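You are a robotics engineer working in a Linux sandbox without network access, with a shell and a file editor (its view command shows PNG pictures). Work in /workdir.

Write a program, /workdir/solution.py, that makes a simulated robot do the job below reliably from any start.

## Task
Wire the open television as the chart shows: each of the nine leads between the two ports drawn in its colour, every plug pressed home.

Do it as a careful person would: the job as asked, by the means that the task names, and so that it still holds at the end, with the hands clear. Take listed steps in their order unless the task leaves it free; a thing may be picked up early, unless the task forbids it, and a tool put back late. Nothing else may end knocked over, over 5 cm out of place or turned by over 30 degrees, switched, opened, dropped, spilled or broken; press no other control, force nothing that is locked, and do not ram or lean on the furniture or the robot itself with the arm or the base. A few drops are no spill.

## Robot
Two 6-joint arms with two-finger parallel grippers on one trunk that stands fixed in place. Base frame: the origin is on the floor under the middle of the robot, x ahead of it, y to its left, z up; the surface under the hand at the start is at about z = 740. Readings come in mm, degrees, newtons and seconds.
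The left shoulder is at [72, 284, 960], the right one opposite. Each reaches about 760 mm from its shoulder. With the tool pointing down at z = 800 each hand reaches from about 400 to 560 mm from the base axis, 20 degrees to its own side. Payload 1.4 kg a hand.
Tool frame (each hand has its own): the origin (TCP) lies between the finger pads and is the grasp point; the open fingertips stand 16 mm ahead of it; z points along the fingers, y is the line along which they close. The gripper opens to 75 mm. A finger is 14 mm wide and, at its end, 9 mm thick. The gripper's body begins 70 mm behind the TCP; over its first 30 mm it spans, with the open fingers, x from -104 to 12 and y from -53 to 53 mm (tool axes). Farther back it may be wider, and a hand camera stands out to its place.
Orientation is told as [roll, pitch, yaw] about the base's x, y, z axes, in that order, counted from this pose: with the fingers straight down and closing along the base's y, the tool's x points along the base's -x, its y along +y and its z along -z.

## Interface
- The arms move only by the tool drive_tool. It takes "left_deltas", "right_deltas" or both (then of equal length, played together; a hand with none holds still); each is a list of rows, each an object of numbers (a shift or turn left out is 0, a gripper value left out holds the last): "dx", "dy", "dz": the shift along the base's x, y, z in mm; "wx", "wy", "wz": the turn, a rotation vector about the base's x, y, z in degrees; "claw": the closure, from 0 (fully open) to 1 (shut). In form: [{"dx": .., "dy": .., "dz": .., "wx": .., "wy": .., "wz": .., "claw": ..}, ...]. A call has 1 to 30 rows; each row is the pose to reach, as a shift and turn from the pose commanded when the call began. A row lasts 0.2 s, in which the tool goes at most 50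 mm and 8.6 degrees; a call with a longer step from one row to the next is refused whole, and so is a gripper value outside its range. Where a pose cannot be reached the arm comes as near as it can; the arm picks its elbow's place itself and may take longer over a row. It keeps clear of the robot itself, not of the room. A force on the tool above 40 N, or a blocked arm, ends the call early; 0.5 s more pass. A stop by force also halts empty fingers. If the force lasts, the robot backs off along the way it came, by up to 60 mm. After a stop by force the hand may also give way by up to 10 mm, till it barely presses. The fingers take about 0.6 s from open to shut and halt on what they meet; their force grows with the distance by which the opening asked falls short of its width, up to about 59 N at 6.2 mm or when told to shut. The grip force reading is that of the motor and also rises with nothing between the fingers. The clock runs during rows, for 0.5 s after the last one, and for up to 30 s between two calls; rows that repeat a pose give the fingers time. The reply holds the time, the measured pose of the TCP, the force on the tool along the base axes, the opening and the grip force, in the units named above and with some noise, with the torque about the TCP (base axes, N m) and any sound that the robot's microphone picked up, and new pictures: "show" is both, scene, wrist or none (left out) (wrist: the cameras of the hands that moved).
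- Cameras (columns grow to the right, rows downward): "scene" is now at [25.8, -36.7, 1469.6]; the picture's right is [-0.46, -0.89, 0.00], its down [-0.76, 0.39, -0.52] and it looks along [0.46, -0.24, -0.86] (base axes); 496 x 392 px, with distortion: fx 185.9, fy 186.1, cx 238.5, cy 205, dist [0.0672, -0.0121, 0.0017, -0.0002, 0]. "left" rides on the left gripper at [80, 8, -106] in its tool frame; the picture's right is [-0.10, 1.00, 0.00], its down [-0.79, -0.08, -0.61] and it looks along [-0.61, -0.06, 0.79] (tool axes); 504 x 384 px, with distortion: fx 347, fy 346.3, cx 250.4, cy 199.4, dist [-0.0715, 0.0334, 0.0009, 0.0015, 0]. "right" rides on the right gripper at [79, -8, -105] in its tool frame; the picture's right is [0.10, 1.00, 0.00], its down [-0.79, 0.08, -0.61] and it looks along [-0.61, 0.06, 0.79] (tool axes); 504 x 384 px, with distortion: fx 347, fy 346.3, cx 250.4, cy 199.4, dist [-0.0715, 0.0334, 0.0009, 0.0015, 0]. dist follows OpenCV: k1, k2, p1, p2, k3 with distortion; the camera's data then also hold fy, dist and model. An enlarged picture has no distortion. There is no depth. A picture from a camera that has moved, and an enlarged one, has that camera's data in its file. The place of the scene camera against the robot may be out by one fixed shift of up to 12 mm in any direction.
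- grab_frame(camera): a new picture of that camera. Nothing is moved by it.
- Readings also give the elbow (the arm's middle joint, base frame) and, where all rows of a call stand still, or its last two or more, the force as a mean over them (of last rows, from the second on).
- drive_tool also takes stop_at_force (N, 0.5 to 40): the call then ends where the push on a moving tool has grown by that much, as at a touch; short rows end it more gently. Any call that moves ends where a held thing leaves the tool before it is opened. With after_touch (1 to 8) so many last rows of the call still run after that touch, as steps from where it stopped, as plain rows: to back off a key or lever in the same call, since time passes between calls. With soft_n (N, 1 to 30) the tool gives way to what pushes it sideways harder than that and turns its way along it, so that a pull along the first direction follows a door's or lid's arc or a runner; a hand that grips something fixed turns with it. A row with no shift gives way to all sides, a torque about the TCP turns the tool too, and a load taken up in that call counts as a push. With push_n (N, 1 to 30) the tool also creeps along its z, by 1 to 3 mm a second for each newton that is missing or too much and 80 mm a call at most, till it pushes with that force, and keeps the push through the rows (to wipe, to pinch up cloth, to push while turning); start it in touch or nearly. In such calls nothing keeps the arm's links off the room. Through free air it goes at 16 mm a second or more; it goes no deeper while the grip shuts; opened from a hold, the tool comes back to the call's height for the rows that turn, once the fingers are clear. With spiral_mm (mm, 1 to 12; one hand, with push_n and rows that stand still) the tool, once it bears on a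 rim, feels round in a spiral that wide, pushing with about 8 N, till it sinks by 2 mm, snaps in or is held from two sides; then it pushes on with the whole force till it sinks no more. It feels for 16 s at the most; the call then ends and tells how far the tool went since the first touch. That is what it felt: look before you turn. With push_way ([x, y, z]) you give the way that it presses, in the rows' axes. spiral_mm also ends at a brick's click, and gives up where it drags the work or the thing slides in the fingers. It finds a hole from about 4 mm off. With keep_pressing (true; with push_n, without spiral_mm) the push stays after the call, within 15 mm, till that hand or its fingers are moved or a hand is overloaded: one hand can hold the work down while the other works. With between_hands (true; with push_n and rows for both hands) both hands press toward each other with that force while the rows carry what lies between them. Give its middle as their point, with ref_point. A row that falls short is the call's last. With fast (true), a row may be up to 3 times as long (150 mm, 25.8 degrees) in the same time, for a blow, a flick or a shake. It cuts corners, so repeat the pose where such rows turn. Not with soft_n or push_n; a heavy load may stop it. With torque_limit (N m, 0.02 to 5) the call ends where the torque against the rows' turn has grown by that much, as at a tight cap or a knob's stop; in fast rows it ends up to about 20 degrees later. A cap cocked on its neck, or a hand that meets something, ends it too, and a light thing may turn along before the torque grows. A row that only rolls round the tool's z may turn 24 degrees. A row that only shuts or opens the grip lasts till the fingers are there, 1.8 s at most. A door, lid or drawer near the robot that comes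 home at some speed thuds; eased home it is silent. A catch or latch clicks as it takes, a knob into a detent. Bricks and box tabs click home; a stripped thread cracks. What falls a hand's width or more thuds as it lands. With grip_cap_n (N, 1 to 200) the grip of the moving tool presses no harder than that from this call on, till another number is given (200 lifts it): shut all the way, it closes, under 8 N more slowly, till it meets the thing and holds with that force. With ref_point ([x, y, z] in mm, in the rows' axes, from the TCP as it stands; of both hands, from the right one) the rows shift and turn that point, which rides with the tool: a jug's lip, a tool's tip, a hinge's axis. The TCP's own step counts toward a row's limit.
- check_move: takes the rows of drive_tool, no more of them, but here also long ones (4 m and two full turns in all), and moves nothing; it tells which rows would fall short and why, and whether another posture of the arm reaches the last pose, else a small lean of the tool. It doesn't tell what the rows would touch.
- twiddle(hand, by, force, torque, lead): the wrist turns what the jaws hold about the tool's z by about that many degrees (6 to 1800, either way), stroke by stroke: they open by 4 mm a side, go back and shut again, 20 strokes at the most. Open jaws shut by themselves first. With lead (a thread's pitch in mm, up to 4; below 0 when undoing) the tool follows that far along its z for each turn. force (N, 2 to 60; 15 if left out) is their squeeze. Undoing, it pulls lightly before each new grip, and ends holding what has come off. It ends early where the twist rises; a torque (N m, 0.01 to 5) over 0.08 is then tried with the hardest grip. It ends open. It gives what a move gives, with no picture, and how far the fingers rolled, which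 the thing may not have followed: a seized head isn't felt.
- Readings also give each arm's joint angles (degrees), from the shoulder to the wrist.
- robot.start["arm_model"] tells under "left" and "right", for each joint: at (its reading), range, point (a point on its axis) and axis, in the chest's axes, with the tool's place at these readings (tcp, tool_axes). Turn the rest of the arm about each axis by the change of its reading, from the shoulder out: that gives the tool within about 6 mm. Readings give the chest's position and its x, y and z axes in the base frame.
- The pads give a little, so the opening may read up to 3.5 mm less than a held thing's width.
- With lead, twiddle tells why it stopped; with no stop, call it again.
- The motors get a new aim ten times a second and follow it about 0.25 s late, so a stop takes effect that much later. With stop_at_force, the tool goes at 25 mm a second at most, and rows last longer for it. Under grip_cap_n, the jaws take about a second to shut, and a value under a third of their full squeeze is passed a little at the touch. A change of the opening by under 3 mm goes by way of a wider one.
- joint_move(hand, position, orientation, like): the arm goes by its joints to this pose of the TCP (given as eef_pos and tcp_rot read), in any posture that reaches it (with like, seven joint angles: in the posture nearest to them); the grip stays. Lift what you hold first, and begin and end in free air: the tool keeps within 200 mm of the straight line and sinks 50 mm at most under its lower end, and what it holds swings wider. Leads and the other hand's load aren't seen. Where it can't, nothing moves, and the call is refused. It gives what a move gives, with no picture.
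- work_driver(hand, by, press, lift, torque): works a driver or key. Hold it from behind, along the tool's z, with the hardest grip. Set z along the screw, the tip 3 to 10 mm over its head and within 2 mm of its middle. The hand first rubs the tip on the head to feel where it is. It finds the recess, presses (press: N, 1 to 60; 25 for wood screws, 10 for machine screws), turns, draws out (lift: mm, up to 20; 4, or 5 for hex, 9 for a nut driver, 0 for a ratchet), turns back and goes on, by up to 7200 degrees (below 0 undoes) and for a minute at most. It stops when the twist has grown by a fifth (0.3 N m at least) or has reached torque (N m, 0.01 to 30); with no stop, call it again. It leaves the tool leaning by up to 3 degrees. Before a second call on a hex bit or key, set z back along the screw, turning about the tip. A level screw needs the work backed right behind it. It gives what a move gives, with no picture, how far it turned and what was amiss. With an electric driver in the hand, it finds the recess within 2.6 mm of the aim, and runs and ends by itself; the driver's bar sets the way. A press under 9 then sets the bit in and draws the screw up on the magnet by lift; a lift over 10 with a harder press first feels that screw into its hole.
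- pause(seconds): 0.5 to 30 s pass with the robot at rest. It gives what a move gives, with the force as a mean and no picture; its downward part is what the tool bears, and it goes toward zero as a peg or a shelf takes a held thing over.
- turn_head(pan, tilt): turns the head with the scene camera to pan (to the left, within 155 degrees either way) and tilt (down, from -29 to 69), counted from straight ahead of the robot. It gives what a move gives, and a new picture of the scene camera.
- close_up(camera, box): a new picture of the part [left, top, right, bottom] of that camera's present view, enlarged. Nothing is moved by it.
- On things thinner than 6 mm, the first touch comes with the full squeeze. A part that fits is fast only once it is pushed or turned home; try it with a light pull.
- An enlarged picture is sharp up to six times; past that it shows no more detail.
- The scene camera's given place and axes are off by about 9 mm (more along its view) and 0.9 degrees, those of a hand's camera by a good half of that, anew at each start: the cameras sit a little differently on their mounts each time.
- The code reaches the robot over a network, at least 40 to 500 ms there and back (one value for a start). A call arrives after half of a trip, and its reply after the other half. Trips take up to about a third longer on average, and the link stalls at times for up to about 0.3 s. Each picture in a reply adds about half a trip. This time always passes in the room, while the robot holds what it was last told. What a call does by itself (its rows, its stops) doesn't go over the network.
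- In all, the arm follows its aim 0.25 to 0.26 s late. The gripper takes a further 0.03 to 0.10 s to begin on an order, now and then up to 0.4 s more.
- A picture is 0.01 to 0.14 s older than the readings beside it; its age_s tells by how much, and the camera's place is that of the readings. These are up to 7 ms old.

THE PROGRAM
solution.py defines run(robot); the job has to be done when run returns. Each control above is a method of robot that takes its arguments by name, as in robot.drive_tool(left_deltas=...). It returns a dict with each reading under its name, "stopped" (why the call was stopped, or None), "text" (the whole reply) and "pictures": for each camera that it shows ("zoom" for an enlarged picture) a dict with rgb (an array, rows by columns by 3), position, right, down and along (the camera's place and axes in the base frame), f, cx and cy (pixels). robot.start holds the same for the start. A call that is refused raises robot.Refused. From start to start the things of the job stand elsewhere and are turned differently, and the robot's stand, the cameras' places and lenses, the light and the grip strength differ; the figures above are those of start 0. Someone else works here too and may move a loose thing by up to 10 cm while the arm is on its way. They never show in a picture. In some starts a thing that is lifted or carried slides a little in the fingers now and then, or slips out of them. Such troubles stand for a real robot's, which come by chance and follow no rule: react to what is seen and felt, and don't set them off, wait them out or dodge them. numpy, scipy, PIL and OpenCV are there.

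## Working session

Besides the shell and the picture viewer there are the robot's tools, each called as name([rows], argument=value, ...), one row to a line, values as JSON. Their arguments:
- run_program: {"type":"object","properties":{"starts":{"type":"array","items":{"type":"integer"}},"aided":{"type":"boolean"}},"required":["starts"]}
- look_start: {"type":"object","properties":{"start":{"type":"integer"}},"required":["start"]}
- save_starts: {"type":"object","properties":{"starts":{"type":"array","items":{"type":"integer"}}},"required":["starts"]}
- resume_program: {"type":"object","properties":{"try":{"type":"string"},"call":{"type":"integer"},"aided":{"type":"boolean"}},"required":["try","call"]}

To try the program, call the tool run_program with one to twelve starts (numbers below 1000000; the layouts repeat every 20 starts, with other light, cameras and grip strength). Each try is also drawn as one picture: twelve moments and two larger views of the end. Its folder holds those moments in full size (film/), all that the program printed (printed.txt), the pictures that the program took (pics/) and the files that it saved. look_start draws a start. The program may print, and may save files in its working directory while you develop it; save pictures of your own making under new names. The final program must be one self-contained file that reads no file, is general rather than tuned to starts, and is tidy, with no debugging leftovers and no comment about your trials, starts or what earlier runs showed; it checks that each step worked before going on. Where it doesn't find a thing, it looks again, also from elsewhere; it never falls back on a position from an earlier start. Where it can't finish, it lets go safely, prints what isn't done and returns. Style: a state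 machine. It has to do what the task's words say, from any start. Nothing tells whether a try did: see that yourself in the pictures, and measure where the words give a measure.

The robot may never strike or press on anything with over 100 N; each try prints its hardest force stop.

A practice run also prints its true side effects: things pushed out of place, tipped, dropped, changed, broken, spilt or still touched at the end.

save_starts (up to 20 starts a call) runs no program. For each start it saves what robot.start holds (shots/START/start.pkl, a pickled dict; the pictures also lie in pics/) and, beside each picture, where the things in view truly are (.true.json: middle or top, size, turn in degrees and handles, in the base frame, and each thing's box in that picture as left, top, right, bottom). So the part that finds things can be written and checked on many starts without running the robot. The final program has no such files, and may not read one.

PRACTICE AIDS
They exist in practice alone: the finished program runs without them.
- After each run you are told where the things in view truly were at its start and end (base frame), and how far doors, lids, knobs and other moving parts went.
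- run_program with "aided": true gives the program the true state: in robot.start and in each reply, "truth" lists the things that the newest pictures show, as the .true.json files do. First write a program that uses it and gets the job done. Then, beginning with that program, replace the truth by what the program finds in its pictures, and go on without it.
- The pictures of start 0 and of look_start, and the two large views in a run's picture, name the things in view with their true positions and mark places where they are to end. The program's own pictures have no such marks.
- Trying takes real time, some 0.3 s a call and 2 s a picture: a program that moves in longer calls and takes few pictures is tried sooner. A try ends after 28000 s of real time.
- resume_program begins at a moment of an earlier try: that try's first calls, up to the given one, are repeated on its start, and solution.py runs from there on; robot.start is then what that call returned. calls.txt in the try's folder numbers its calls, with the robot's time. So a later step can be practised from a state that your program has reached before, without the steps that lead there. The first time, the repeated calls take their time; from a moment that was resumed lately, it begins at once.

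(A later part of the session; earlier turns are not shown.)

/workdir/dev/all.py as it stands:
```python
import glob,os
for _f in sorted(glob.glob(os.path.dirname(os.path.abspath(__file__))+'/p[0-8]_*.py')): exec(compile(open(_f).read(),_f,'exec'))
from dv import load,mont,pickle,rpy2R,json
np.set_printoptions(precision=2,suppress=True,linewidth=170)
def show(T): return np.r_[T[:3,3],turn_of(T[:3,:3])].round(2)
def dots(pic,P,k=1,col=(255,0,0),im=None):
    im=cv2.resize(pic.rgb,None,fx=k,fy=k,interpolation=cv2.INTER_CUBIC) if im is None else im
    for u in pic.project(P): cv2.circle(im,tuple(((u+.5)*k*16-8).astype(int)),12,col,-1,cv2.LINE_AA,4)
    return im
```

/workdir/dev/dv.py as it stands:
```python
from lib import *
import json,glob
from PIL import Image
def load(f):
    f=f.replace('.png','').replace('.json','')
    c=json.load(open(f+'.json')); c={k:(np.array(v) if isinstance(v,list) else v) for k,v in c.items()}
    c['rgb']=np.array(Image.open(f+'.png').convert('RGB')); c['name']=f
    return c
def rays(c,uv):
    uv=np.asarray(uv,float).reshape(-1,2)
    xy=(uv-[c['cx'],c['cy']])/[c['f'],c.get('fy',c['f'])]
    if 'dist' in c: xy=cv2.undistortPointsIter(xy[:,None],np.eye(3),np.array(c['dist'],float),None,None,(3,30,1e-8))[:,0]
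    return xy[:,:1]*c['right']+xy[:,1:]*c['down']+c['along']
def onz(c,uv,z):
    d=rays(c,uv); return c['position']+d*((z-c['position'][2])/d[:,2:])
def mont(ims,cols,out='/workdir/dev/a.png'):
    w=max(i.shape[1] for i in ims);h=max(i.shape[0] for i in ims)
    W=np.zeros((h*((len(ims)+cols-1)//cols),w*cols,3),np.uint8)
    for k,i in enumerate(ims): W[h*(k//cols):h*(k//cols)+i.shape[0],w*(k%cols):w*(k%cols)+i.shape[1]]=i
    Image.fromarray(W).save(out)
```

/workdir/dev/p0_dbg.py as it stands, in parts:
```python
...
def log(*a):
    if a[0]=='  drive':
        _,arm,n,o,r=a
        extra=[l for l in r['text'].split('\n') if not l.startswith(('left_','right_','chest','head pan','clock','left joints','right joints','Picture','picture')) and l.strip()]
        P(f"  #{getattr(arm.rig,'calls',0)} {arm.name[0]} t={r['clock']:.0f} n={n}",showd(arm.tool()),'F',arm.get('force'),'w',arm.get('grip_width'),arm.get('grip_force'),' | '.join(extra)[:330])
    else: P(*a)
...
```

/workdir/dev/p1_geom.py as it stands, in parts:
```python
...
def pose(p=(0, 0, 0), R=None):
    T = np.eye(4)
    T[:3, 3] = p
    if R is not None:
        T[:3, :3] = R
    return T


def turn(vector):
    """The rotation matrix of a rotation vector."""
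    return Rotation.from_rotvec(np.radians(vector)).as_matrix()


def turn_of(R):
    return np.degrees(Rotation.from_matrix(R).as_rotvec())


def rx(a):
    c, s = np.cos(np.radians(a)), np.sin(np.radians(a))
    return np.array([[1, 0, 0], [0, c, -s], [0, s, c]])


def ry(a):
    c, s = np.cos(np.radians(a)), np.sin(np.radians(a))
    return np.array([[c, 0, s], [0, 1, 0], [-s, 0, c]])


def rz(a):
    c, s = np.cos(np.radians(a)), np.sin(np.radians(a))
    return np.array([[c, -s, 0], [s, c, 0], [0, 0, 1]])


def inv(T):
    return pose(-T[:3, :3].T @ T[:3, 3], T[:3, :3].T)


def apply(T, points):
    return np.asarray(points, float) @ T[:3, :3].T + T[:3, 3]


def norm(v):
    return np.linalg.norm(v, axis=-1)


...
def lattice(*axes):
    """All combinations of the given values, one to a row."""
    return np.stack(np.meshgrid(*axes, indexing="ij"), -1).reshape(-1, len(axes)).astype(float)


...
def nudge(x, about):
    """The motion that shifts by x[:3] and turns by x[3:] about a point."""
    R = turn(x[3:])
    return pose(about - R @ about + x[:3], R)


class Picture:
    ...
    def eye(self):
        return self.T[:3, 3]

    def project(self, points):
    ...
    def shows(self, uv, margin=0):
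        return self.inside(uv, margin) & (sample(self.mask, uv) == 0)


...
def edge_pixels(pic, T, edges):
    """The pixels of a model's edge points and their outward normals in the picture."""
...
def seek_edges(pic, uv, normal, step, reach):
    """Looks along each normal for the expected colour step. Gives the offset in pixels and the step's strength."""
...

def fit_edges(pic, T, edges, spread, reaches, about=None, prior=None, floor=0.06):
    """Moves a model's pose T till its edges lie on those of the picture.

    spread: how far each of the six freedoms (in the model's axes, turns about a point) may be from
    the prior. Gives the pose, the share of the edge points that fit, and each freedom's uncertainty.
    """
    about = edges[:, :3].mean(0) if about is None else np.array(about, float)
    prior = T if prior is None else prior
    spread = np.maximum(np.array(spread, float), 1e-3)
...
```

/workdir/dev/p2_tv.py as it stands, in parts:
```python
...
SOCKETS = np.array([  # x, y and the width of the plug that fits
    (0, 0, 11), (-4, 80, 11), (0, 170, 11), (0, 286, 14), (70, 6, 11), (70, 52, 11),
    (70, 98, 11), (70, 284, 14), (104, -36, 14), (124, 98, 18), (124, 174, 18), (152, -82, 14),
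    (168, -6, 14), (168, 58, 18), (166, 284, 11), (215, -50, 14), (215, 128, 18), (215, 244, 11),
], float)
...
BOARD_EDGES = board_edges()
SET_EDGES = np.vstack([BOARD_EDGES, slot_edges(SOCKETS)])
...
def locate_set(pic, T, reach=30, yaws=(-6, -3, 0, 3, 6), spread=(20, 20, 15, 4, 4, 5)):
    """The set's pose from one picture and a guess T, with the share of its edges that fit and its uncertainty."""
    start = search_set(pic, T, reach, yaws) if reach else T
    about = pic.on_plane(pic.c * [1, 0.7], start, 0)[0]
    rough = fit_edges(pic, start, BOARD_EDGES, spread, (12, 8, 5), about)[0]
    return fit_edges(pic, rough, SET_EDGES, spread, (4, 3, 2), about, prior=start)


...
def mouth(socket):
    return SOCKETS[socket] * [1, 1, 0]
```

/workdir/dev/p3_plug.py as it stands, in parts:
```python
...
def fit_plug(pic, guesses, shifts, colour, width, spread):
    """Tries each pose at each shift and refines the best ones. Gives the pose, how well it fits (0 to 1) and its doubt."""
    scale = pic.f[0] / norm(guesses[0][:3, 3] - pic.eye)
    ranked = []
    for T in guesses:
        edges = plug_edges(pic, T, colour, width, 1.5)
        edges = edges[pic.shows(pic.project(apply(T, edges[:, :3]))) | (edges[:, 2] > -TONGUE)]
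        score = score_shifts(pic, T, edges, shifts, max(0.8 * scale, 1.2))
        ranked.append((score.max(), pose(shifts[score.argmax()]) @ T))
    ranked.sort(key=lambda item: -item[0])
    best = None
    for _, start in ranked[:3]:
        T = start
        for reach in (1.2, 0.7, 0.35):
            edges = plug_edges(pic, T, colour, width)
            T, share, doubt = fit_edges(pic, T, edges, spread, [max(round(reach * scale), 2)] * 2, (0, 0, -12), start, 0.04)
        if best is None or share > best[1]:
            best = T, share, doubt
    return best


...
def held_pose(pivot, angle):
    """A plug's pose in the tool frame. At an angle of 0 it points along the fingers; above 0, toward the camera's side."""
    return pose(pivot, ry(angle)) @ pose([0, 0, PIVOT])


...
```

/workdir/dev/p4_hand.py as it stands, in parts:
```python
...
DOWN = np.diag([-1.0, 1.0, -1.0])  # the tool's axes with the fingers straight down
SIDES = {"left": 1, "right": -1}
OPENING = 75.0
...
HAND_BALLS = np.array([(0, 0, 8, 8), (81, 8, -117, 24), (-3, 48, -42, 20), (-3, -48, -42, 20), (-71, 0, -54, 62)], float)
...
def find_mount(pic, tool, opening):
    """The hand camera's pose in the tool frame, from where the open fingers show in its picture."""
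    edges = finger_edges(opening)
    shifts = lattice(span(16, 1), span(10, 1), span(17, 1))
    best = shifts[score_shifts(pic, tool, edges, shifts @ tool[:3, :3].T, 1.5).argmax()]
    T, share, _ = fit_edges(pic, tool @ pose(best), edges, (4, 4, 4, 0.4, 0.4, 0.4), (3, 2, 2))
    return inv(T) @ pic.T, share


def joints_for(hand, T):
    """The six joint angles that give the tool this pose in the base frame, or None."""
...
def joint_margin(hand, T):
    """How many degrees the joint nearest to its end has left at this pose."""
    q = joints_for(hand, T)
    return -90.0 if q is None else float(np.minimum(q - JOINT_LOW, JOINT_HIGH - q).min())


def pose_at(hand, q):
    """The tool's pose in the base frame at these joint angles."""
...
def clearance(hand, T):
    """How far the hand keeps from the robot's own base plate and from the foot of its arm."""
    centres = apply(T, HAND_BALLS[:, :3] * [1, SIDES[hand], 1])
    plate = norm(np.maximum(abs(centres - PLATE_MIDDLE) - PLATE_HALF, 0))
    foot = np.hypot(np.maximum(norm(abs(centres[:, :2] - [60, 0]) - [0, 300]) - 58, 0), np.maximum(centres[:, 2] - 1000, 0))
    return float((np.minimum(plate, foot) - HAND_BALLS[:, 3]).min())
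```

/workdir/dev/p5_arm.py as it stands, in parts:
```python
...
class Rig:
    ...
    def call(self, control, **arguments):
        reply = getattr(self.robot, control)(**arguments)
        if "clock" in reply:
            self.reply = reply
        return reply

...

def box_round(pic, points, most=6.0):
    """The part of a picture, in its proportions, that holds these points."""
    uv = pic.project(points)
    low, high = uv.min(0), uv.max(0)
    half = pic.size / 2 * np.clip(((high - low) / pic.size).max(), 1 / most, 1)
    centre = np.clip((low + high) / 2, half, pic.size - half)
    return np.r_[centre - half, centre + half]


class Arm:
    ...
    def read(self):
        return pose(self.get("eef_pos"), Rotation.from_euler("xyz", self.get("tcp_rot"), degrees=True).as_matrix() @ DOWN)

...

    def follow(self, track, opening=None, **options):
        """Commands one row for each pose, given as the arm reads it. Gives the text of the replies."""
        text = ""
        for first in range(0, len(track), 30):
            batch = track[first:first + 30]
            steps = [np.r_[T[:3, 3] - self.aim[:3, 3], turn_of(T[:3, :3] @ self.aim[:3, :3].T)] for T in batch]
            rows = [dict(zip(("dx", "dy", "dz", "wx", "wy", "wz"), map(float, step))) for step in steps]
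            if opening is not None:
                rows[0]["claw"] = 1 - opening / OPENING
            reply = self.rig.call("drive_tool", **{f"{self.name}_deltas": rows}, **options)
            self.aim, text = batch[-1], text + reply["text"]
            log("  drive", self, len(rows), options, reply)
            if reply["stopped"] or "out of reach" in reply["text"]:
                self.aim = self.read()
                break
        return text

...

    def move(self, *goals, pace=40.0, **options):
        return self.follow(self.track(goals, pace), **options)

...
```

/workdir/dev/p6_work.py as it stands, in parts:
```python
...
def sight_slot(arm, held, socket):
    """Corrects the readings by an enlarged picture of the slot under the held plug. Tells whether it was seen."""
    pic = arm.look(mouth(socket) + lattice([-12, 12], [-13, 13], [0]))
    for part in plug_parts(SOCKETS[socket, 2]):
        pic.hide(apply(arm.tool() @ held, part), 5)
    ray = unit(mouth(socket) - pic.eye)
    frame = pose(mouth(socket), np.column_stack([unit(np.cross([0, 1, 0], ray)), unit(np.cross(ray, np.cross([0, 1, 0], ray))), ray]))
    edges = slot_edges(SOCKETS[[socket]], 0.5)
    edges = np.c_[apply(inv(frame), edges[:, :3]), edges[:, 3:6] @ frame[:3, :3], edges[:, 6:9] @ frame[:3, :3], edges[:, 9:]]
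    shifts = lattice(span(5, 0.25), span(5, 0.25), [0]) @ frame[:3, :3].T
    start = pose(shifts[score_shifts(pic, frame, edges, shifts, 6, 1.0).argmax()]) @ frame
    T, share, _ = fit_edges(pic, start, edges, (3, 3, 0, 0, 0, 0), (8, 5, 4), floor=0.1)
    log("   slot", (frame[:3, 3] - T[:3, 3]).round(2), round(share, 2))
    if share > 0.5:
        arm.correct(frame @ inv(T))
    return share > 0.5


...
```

```bash
cd /workdir/dev; cat > reach2.py <<'E'
from all import *
import sys
L=pickle.load(open('layouts.pkl','rb'))
def room(h,T): return min(joint_margin(h,T)-3,(clearance(h,T)-8)/2)
def rng(h,base,S,yaw):
    ok=[l for l in range(-50,51,5) if all(room(h,base@pose([S[0],S[1],z],rz(yaw)@ry(l)@DOWN)@pose([0,0,-12.3]))>0 for z in (9,30))]
    return f"{ok[0]:3d}:{ok[-1]:3d}" if ok else "   -   "
print('    ',' '.join(f"{int(x):3d},{int(y):3d}" for x,y,w in SOCKETS))
for yaw in (0,180):
  print('yaw',yaw)
  for k in (0,2,9,11,13,19,1,8):
    for h in ('right','left'): print(f"{k:2d}",h[0],' '.join(rng(h,L[k][0],S,yaw) for S in SOCKETS))
for k in range(20): print(k,show(L[k][0])[[0,1,5]],show(L[k][1])[[0,1,5]],end=' | ')
E
python reach2.py
```

```text
       0,  0  -4, 80   0,170   0,286  70,  6  70, 52  70, 98  70,284 104,-36 124, 98 124,174 152,-82 168, -6 168, 58 166,284 215,-50 215,128 215,244
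yaw 0
 0 r -20: 35 -20: 25 -20:  5    -    -35: 20 -35: 15 -30: 10    -    -50: 15 -50: -5 -50:-20 -50: 10 -50:  0 -50: -5    -    -50: -5 -50:-30    -   
 0 l -20: 30 -20: 40 -20: 45 -10: 50 -35: 20 -30: 25 -30: 30 -25: 40 -50:  5 -50: 20 -50: 25 -50:-20 -50: -5 -50:  5 -50: 20 -50:-25 -50:  5 -50: 10
 2 r -35: 20 -30: 15 -30: -5    -    -50: 10 -50:  5 -50: -5    -    -50:  5 -50:-15 -50:-35 -50:  0 -50:-10 -50:-20    -    -50:-15 -50:-40    -   
 2 l -35: 15 -30: 25 -30: 30 -25: 35 -50:  5 -50: 10 -50: 15 -50: 25 -50:-15 -50:  5 -50: 10 -50:-35 -50:-20 -50:-10 -50: 10 -50:-40 -50:-10 -50: -5
 9 r -20: 50 -20: 40 -20: 20    -    -20: 35 -20: 30 -20: 20    -    -25: 30 -35: 10 -35:-10 -50: 25 -50: 15 -50: 10    -    -50: 10 -50:-15    -   
 9 l -20: 40 -20: 50 -20: 50   5: 50 -20: 25 -20: 30 -20: 35 -20: 45 -25: 10 -35: 25 -35: 30 -50:-10 -50:  5 -50: 15 -50: 25 -50:-15 -50: 10 -50: 15
11 r -25: 30 -20: 20 -25:  0    -    -50: 15 -50: 10 -50:  5    -    -50: 15 -50: -5 -50:-25 -50: 10 -50:  0 -50:-10    -    -50: -5 -50:-35    -   
11 l -25: 20 -20: 30 -25: 35 -25: 40 -50:  5 -50: 15 -50: 15 -50: 25 -50:-10 -50:  5 -50: 15 -50:-30 -50:-15 -50: -5 -50: 10 -50:-35 -50:-10 -50:  0
13 r -15: 50 -20: 40 -20: 10    -    -20: 35 -20: 30 -20: 20    -    -25: 35 -40: 10 -50:-20 -50: 30 -50: 20 -50: 10    -    -50: 15 -50:-20    -   
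13 l -15: 40 -20: 45 -20: 50   0: 50 -20: 25 -20: 30 -20: 35 -25: 40 -25: 15 -45: 25 -50: 25 -50: -5 -50:  5 -50: 15 -50: 20 -50:-10 -50: 10 -50: 15
19 r -20: 25 -20: 10    -       -    -25: 10 -25:  0 -25:-15    -    -45: 10 -50:-25    -    -50: 10 -50: -5 -50:-20    -    -50:-10    -       -   
19 l -20: 45 -20: 50  -5: 50  -5: 50 -25: 30 -25: 35 -25: 40 -20: 40 -45: 20 -50: 30 -50: 30 -50:  5 -50: 15 -50: 20 -50: 25 -50:  0 -50: 15 -50: 15
 1 r    -       -       -       -       -       -       -       -    -50:-50    -       -       -       -       -       -       -       -       -   
 1 l -20: 50    -       -       -    -30: 50 -20: 50  10: 50 -15: 50 -50: 40 -20: 45 -20: 45 -50: 30 -50: 30 -50: 35 -50: 35 -50: 20 -35: 30 -50: 25
 8 r    -       -       -       -    -50:-50    -       -       -    -50:-50    -       -       -       -       -       -       -       -       -   
 8 l -20: 50  25: 50    -     30: 50 -50: 45 -25: 45 -20: 50 -20: 45 -50: 35 -25: 40 -20: 40 -50: 25 -50: 25 -50: 30 -50: 30 -50: 15 -50: 20 -50: 20
yaw 180
 0 r    -       -       -       -       -       -       -       -       -       -       -       -       -       -       -       -       -       -   
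 0 l    -       -       -       -     20: 50  35: 50    -       -     35: 45    -       -       -       -       -       -       -       -       -   
 2 r    -       -     20: 25    -       -       -       -       -       -       -       -       -       -       -       -       -       -       -   
 2 l  20: 50    -       -       -       -       -       -       -       -       -       -       -       -       -       -       -       -       -   
 9 r    -       -       -       -       -       -       -       -       -     25: 50  10: 50    -       -       -       -       -       -       -   
 9 l    -       -       -       -       -       -       -       -       -       -       -       -       -       -       -       -       -       -   
11 r    -       -      0:  0    -       -       -       -       -       -       -       -       -       -       -       -       -       -       -   
11 l    -       -       -       -       -       -       -       -       -       -       -       -       -       -       -       -       -       -   
13 r    -       -       -       -       -       -    -10:-10    -       -      5: 50   0: 50    -       -     40: 40    -       -       -       -   
13 l    -       -       -       -       -       -       -       -       -       -       -       -       -       -       -       -       -       -   
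19 r    -       -       -       -       -       -       -       -       -     35: 35  50: 50    -       -       -       -       -       -       -   
19 l    -       -       -       -       -       -       -       -       -       -       -       -       -       -       -       -       -       -   
 1 r    -       -       -       -       -       -       -       -       -       -       -       -       -       -       -       -       -       -   
 1 l    -       -       -       -       -       -       -       -     25: 50    -       -       -       -       -       -       -       -       -   
 8 r    -       -       -       -       -       -       -       -       -       -       -       -       -       -       -       -       -       -   
 8 l    -       -       -       -     35: 50    -       -       -       -       -       -       -       -       -       -       -       -       -   
0 [265.68 -32.77   4.48] [ 388. -165.    0.] | 1 [243.18 259.62  47.6 ] [417.   184.    44.77] | 2 [332.6  -36.48   2.98] [ 391.   -218.     -3.92] | 3 [259.36  24.37  -1.04] [ 382.   -165.      4.25] | 4 [236.12 -53.04   2.25] [ 350.   -215.     -1.64] | 5 [284.61  -4.82   7.15] [ 407.   -176.     -3.29] | 6 [199.07 325.3   44.35] [356.   264.    44.77] | 7 [243.03 -68.9    7.02] [ 346.   -215.     -1.31] | 8 [262.8  269.54  44.27] [453.   223.    46.85] | 9 [208.42 -34.97  -1.07] [ 338. -165.    0.] | 10 [245.44 215.91  50.97] [462.   158.    44.77] | 11 [298.18 -44.67  -1.21] [ 401.   -225.     -6.88] | 12 [282.15  23.42  -0.34] [ 393.   -123.     -3.27] | 13 [204.88  -5.63  -6.43] [ 340. -167.    0.] | 14 [239.7   11.95   4.4 ] [ 336.   -171.      0.98] | 15 [295.22 292.54  47.09] [456.   228.    51.29] | 16 [176.46 278.21  39.02] [448.   197.    41.52] | 17 [248.32   0.05   7.  ] [ 334.   -169.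      2.62] | 18 [248.09  36.86   5.86] [ 347.   -130.     -3.92] | 19 [235.77  66.85   2.12] [ 338. -115.    0.] | 
```

```bash
cd /workdir/dev; cat > dm.py <<'E'
import sys,pickle,numpy as np
from PIL import Image,ImageDraw
def sheet(items,cols,sc=0.5,out='a.png'):
    w,h=int(504*sc),int(384*sc);W=Image.new('RGB',(w*cols,h*((len(items)+cols-1)//cols)))
    for i,(rgb,t) in enumerate(items):
        im=Image.fromarray(rgb).resize((w,h),Image.LANCZOS);ImageDraw.Draw(im).text((3,3),t,fill='red');W.paste(im,(w*(i%cols),h*(i//cols)))
    W.save('/workdir/dev/'+out)
def data(run,s): return pickle.load(open(f'/workdir/runs/{run}_start{s}/data.pkl','rb'))
E
python - <<'E'
from dm import *
it=[]
for s in (0,2,7,9,11):
    for d in data('035',s):
        if d['tag'] in('turned',) and d['alpha']>-10 and d['alpha']<45: it.append((d['rgb'],f"{s} {d['col']} {d['alpha']:.0f}"))
print(len(it));it=it[::max(1,len(it)//15)][:15]
for s in (0,9):
    for d in data('035',s):
        if d['tag']=='lying' and len(it)<25: it.append((d['rgb'],f"{s} {d['col']}"))
sheet(it,5,0.6)
E
```

```text
19
```

View /workdir/dev/a.png

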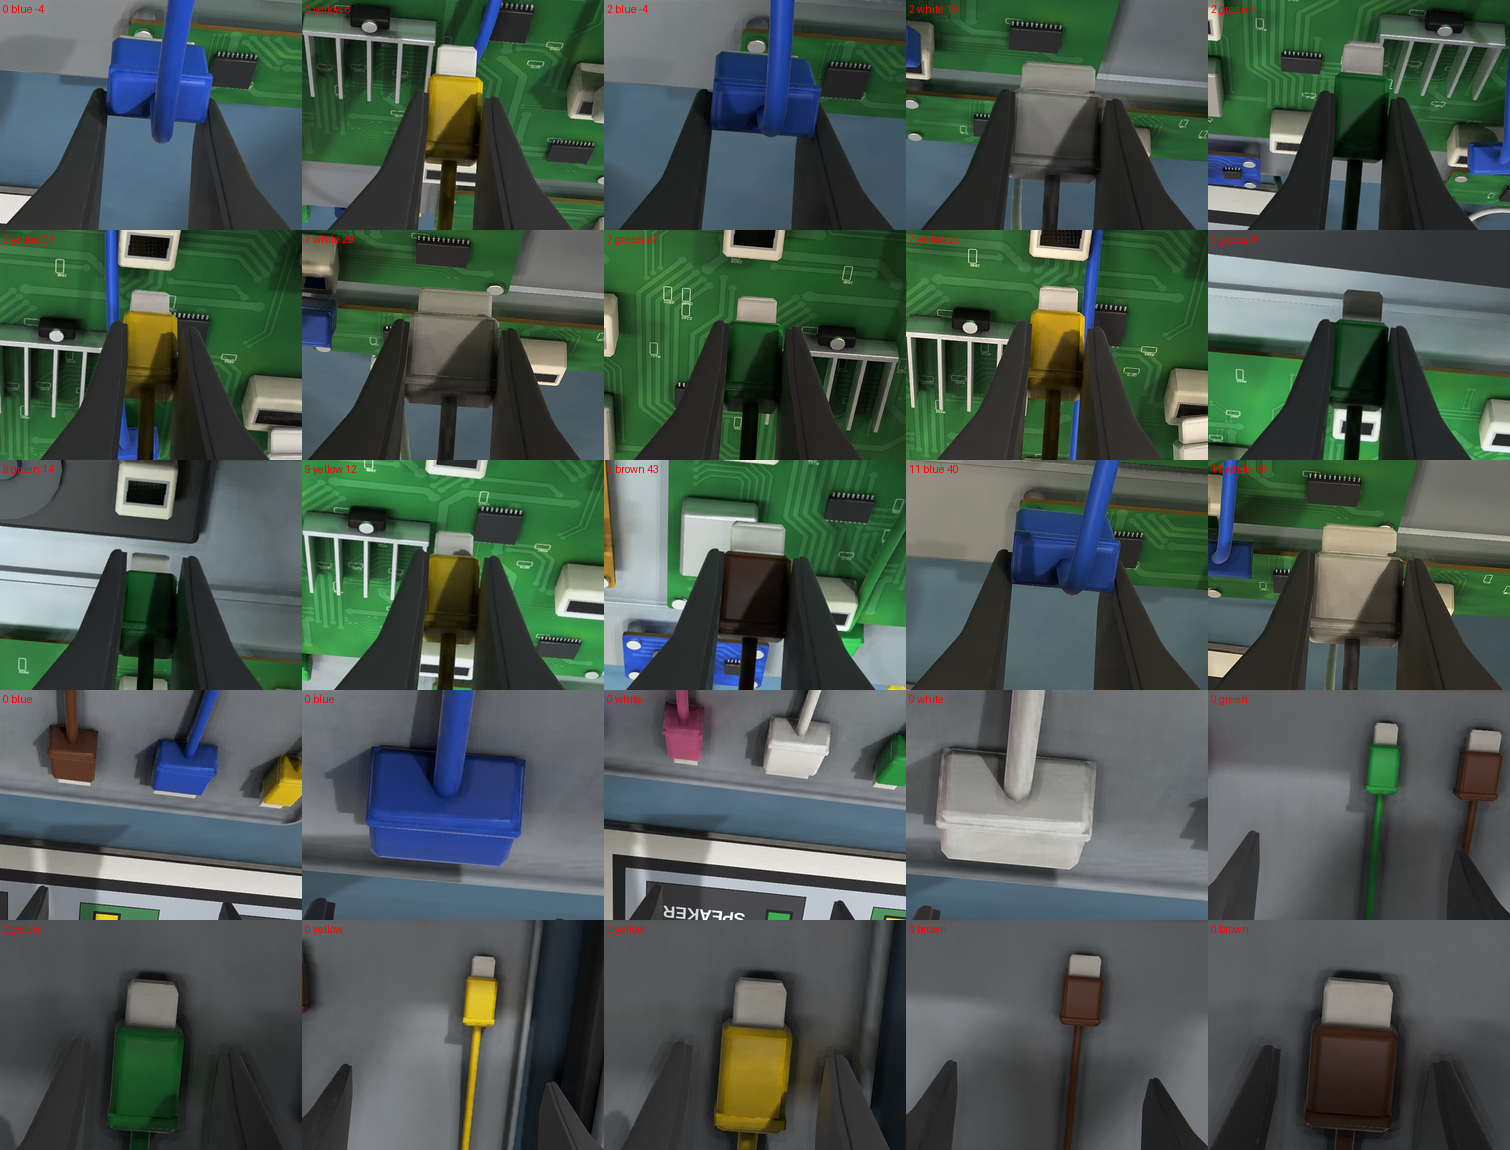

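```bash
cd /workdir/dev; cat > elas.py <<'E'
import numpy as np
from scipy.optimize import minimize
N=20;L=202.;ds=L/N
def shape(th,e):
    seg=np.c_[np.cos(th),np.sin(th)]*ds;p=np.vstack([[0,0],np.cumsum(seg,0)])
    return np.vstack([p,p[-1]+24.2*seg[-1]/ds])
def solve(e,tip=None,EI=1600,wc=0.5,th0=None):
    e=np.radians(e)
    def E(th):
        p=shape(th,e);d=np.diff(np.r_[e,th]);d[0]*=2**.5
        return EI/2*(d@d)/ds+wc*p[1:-1,1].mean()+(p[-2,1]*.6+p[-1,1]*.4)
    th0=np.linspace(e,-1.3,N) if th0 is None else th0
    cons=[] if tip is None else [dict(type='eq',fun=lambda th:shape(th,e)[-1]-tip)]
    r=minimize(E,th0,method='SLSQP',constraints=cons,options=dict(maxiter=500,ftol=1e-10))
    return r.x,shape(r.x,e),r.fun
if __name__=='__main__':
  for e in (0,20,40):
    th,p,_=solve(e);print('free',e,p[-1].round(),'tilt',(90+np.degrees(th[-1])).round())
  for e,D,h in [(0,80,170),(0,100,160),(0,120,140),(10,130,120),(20,130,100),(20,140,80),(30,130,70),(30,140,60),(30,150,50),(40,130,50),(40,140,40),(40,120,50),(40,150,30),(40,160,30),(40,140,20),(30,120,80),(20,120,100)]:
    tip=np.array([D,-h],float);th,p,E0=solve(e,tip)
    fx=(solve(e,tip+[.5,0],th0=th)[2]-E0)/.5;fz=(solve(e,tip+[0,.5],th0=th)[2]-E0)/.5
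    print(e,D,h,'tilt %.0f apex %.0f at %.0f  fx %.2f fz %.2f mu %.2f'%(90+np.degrees(th[-1]),p[:,1].max()+h,D-p[p[:,1].argmax(),0],fx,fz,fx/fz))
E
python elas.py
```

```text
free 0 [  48. -207.] tilt 1.0
free 20 [  56. -198.] tilt 1.0
free 40 [  63. -188.] tilt 1.0
0 80 170 tilt -19 apex 170 at 80  fx -0.06 fz 1.39 mu -0.04
0 100 160 tilt -13 apex 160 at 100  fx -0.12 fz 1.48 mu -0.08
0 120 140 tilt -11 apex 140 at 120  fx -0.20 fz 1.58 mu -0.13
10 130 120 tilt -8 apex 124 at 90  fx -0.26 fz 1.57 mu -0.16
20 130 100 tilt -12 apex 114 at 61  fx -0.27 fz 1.57 mu -0.17
20 140 80 tilt -7 apex 103 at 63  fx -0.37 fz 1.59 mu -0.23
30 130 70 tilt -13 apex 103 at 46  fx -0.34 fz 1.57 mu -0.21
30 140 60 tilt -5 apex 98 at 58  fx -0.42 fz 1.55 mu -0.27
30 150 50 tilt 3 apex 93 at 60  fx -0.50 fz 1.51 mu -0.33
40 130 50 tilt -10 apex 97 at 44  fx -0.40 fz 1.53 mu -0.26
40 140 40 tilt -1 apex 92 at 56  fx -0.48 fz 1.49 mu -0.32
40 120 50 tilt -18 apex 97 at 34  fx -0.35 fz 1.56 mu -0.22
40 150 30 tilt 9 apex 87 at 58  fx -0.55 fz 1.44 mu -0.39
40 160 30 tilt 17 apex 84 at 77  fx -0.59 fz 1.40 mu -0.42
40 140 20 tilt 3 apex 85 at 54  fx -0.56 fz 1.46 mu -0.39
30 120 80 tilt -20 apex 107 at 45  fx -0.26 fz 1.57 mu -0.16
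20 120 100 tilt -20 apex 114 at 51  fx -0.22 fz 1.58 mu -0.14
```

```bash
cd /workdir/dev; mkdir -p old1; cp p[0-8]_*.py old1/; python - <<'E'
import re
s=open('p1_geom.py').read()
i=s.index('def fit_edges')
s=s[:i]+'''def fit_edges(views, T, spread, reaches, about, prior=None, floor=0.06):
    """Moves a model's pose T till its edges lie on those of the views (a picture and the model's edges each).

    spread: how far each of the six freedoms (in the model's axes, turns about a point) may be from
    the prior. Gives the pose, the share of the edge points that fit, and each freedom's uncertainty.
    """
    about, prior = np.array(about, float), T if prior is None else prior
    spread = np.maximum(np.array(spread, float), 1e-3)
    share, doubt = 0.0, spread
    for reach in reaches:
        rows = []
        for pic, edges in views:
            uv, normal = edge_pixels(pic, T, edges)
            use = pic.shows(uv, 3)
            if use.any():
                uv, normal, part = uv[use], normal[use], edges[use]
                moved = [pic.project(apply(T @ nudge(d, about), part[:, :3])) for d in 0.05 * np.eye(6)]
                slopes = [((m - uv) * normal).sum(1) / 0.05 for m in moved]
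                rows += list(np.column_stack([*seek_edges(pic, uv, normal, part[:, 9:12], reach), *slopes]))
        if len(rows) < 6:
            return T, 0.0, spread
        miss, strength, J = np.split(np.array(rows), [1, 2], axis=1)
        miss, weight = miss[:, 0], np.clip(strength[:, 0] / floor - 1, 0, 1)
        away = inv(prior) @ T
        away = np.r_[apply(away, about) - about, turn_of(away[:3, :3])]
        x, noise = np.zeros(6), max(reach / 2.5, 1.0)
        for scale in (2.0, 1.4, 1.0, 0.7, 0.5, 0.5):
            w = weight / (1 + ((miss - J @ x) / (scale * noise)) ** 2) ** 2 / noise ** 2
            H = J.T @ (J * w[:, None]) + np.diag(spread ** -2.0)
            x = np.linalg.solve(H, J.T @ (w * miss) - away / spread ** 2)
        T = T @ nudge(x, about)
        share = float((weight * (abs(miss - J @ x) < 1.5 * noise)).mean())
        doubt = np.sqrt(np.diag(np.linalg.inv(H)))
    return T, share, doubt
'''
open('p1_geom.py','w').write(s)
s=open('p2_tv.py').read()
s=s.replace("fit_edges(pic, start, BOARD_EDGES, spread,","fit_edges([(pic, BOARD_EDGES)], start, spread,").replace("fit_edges(pic, rough, SET_EDGES, spread,","fit_edges([(pic, SET_EDGES)], rough, spread,")
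open('p2_tv.py','w').write(s)
s=open('p3_plug.py').read()
s=s.replace("fit_edges(pic, T, edges, spread,","fit_edges([(pic, edges)], T, spread,")
open('p3_plug.py','w').write(s)
s=open('p4_hand.py').read()
s=s.replace("fit_edges(pic, tool @ pose(best), edges, (4, 4, 4, 0.4, 0.4, 0.4), (3, 2, 2))","fit_edges([(pic, edges)], tool @ pose(best), (4, 4, 4, 0.4, 0.4, 0.4), (3, 2, 2), edges[:, :3].mean(0))")
s+='''

def limbs(hand, T):
    """Balls (place and radius) that cover the hand and the arm at this pose in the base frame, all but the fingertips."""
    s, q = SIDES[hand], joints_for(hand, T)
    balls = [np.c_[apply(T, HAND_BALLS[1:, :3] * [1, s, 1]), HAND_BALLS[1:, 3]]]
    if q is not None:
        frame = pose([60, 300 * s, 960], rz(-s * q[0]))
        elbow = [20, 0, 0] + ry(q[1]) @ [0, 0, 264]
        joint = elbow + ry(q[1] + q[2]) @ [-60, 0, 245]
        chain = [*apply(frame, [[20, 0, 0], elbow, joint]), apply(T, [-44, 0, -166]), apply(T, [-44, 0, -100])]
        balls += [np.c_[np.linspace(a, b, int(norm(b - a) / 45) + 2), np.full(int(norm(b - a) / 45) + 2, 48)] for a, b in zip(chain, chain[1:])]
    return np.vstack(balls)


def apart(left, right):
    """How far the two arms keep from each other at these poses in the base frame."""
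    a, b = limbs("left", left), limbs("right", right)
    return float((norm(a[:, None, :3] - b[:, :3]) - a[:, None, 3] - b[:, 3]).min())
'''
open('p4_hand.py','w').write(s)
s=open('p6_work.py').read()
s=s.replace("fit_edges(pic, start, edges, (3, 3, 0, 0, 0, 0), (8, 5, 4), floor=0.1)","fit_edges([(pic, edges)], start, (3, 3, 0, 0, 0, 0), (8, 5, 4), (0, 0, 0), floor=0.1)")
open('p6_work.py','w').write(s)
s=open('p5_arm.py').read()
a=s.index('    def follow(');b=s.index('    def move(')
s=s[:a]+'''    def follow(self, track, opening=None, **options):
        return self.rig.follow({self: track}, opening, **options)

    def between(self, start, goal):
        """The way from one pose as read to another with all joints turning evenly, as a function of 0 to 1."""
        a, b = joints_for(self.name, start), joints_for(self.name, goal)
        if a is None or b is None:
            spin = turn_of(goal[:3, :3] @ start[:3, :3].T)
            return lambda k: pose((1 - k) * start[:3, 3] + k * goal[:3, 3], turn(k * spin) @ start[:3, :3])
        return lambda k: pose_at(self.name, (1 - k) * a + k * b)

    def track(self, goals, pace):
        return self.rig.tracks({self: goals}, pace)[self]

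'''+s[b:]
a=s.index('\n\ndef box_round')
s=s[:a]+'''
    def tracks(self, goals, pace):
        """For each arm the rows that lead through its poses, in step with the other's and so many mm long at most."""
        ways = {arm: [arm.aim, *map(arm.as_read, poses)] for arm, poses in goals.items()}
        tracks = {arm: [] for arm in goals}
        for legs in zip(*([arm.between(a, b) for a, b in zip(way, way[1:])] for arm, way in ways.items())):
            steps = [inv(leg(k)) @ leg(k + 0.1) for leg in legs for k in np.arange(10) / 10]
            count = int(10 * max(max(norm(T[:3, 3]) / pace, norm(turn_of(T[:3, :3])) / 7.5) for T in steps)) + 1
            for arm, leg in zip(goals, legs):
                tracks[arm] += [leg(k / count) for k in range(1, count + 1)]
        return tracks

    def follow(self, tracks, opening=None, **options):
        """Commands one row for each pose, given as the arm reads it. Gives the text of the replies."""
        text = ""
        for first in range(0, max(map(len, tracks.values())), 30):
            deltas = {}
            for arm, track in tracks.items():
                batch = track[first:first + 30]
                steps = [np.r_[T[:3, 3] - arm.aim[:3, 3], turn_of(T[:3, :3] @ arm.aim[:3, :3].T)] for T in batch]
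                rows = [dict(zip(("dx", "dy", "dz", "wx", "wy", "wz"), map(float, step))) for step in steps]
                if opening is not None:
                    rows[0]["claw"] = 1 - opening / OPENING
                deltas[f"{arm.name}_deltas"], arm.aim = rows, batch[-1]
            reply = self.call("drive_tool", **deltas, **options)
            text += reply["text"]
            for arm in tracks:
                log("  drive", arm, len(rows), options, reply)
            if reply["stopped"] or "out of reach" in reply["text"]:
                for arm in tracks:
                    arm.aim = arm.read()
                break
        return text

    def move(self, goals, pace=40.0):
        return self.follow(self.tracks(goals, pace))
'''+s[a:]
open('p5_arm.py','w').write(s)
E
cat > hplan.py <<'E'
from all import *
import time
Ls=pickle.load(open('layouts.pkl','rb'))
def room(h,T): return min(joint_margin(h,T)-4,(clearance(h,T)-10)/2)
HB=lambda a:pose([-0.5,0,12.5],ry(a))
HA=held_pose(np.array([0,0,12.5]),22)
def ori(yaw,tilt,roll): return rz(yaw)@rx(roll)@ry(tilt)@DOWN
for k in (0,2,9,19):
  base=Ls[k][0]
  out=[]
  for s in (0,1,2,3,9,13,12,8,14):
    best=(-99,)
    for yaw,tilt,roll,r in lattice([-90,-75,-60,-45,-30],[-15,-25,-35,-45,-55],[-60,-45,-30,-15,0,15],[60]):
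        P=base@pose(mouth(s)+rz(yaw)@[r+20,0,85],ori(yaw,tilt,roll));A,B=P@inv(HA),P@inv(HB(-85))
        m=min(room('left',A),room('right',B),6)-abs(roll)/10-abs(tilt+30)/20-abs(yaw+55)/40
        if m>best[0]:
            ap=apart(A,B);m=min(m,ap/2)
            if m>best[0]: best=(m,yaw,tilt,roll,ap,min(room('left',A),room('right',B)))
    out.append(f"{s}:{np.round(best).astype(int).tolist()}")
  print(k,*out)
E
python hplan.py
```

```text
0 0:[-2, -75, -45, -30, -4, 8] 1:[-2, -60, -25, 0, -4, 26] 2:[-2, -60, -25, 0, -4, 24] 3:[-2, -60, -25, -30, -4, 2] 9:[-2, -90, -55, -30, -4, 3] 13:[-2, -90, -25, 0, -4, 9] 12:[-2, -90, -55, 0, -4, 18] 8:[-2, -75, -55, 0, -4, 24] 14:[-3, -75, -45, 15, -4, 0]
2 0:[-2, -90, -55, 0, -4, 14] 1:[-2, -75, -45, -30, -4, 3] 2:[-2, -75, -45, -30, -4, 6] 3:[-2, -60, -15, -15, -4, 5] 9:[-2, -90, -55, 0, -4, 2] 13:[-2, -90, -55, 0, -4, 10] 12:[-2, -90, -55, 0, -4, 19] 8:[-2, -90, -55, 0, -4, 23] 14:[-9, -75, -15, 15, -4, -6]
9 0:[-2, -75, -55, 0, -4, 2] 1:[-2, -75, -15, 15, -4, 1] 2:[-2, -45, -15, 0, -4, 15] 3:[-2, -45, -25, -15, -4, 10] 9:[-2, -75, -45, -30, -4, 9] 13:[-2, -75, -55, 0, -4, 19] 12:[-2, -75, -55, 0, -4, 30] 8:[-2, -75, -45, -30, -4, 3] 14:[-2, -60, -15, 0, -4, 6]
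19 0:[-2, -75, -45, -30, -4, 9] 1:[-2, -60, -25, -30, -4, 16] 2:[-2, -45, -15, 0, -4, 14] 3:[-9, -60, -45, 0, -4, -8] 9:[-2, -75, -55, 0, -4, 1] 13:[-2, -75, -15, -15, -4, 6] 12:[-2, -60, -55, 0, -4, 5] 8:[-2, -60, -55, 0, -4, 21] 14:[-14, -75, -45, 15, -4, -11]
```

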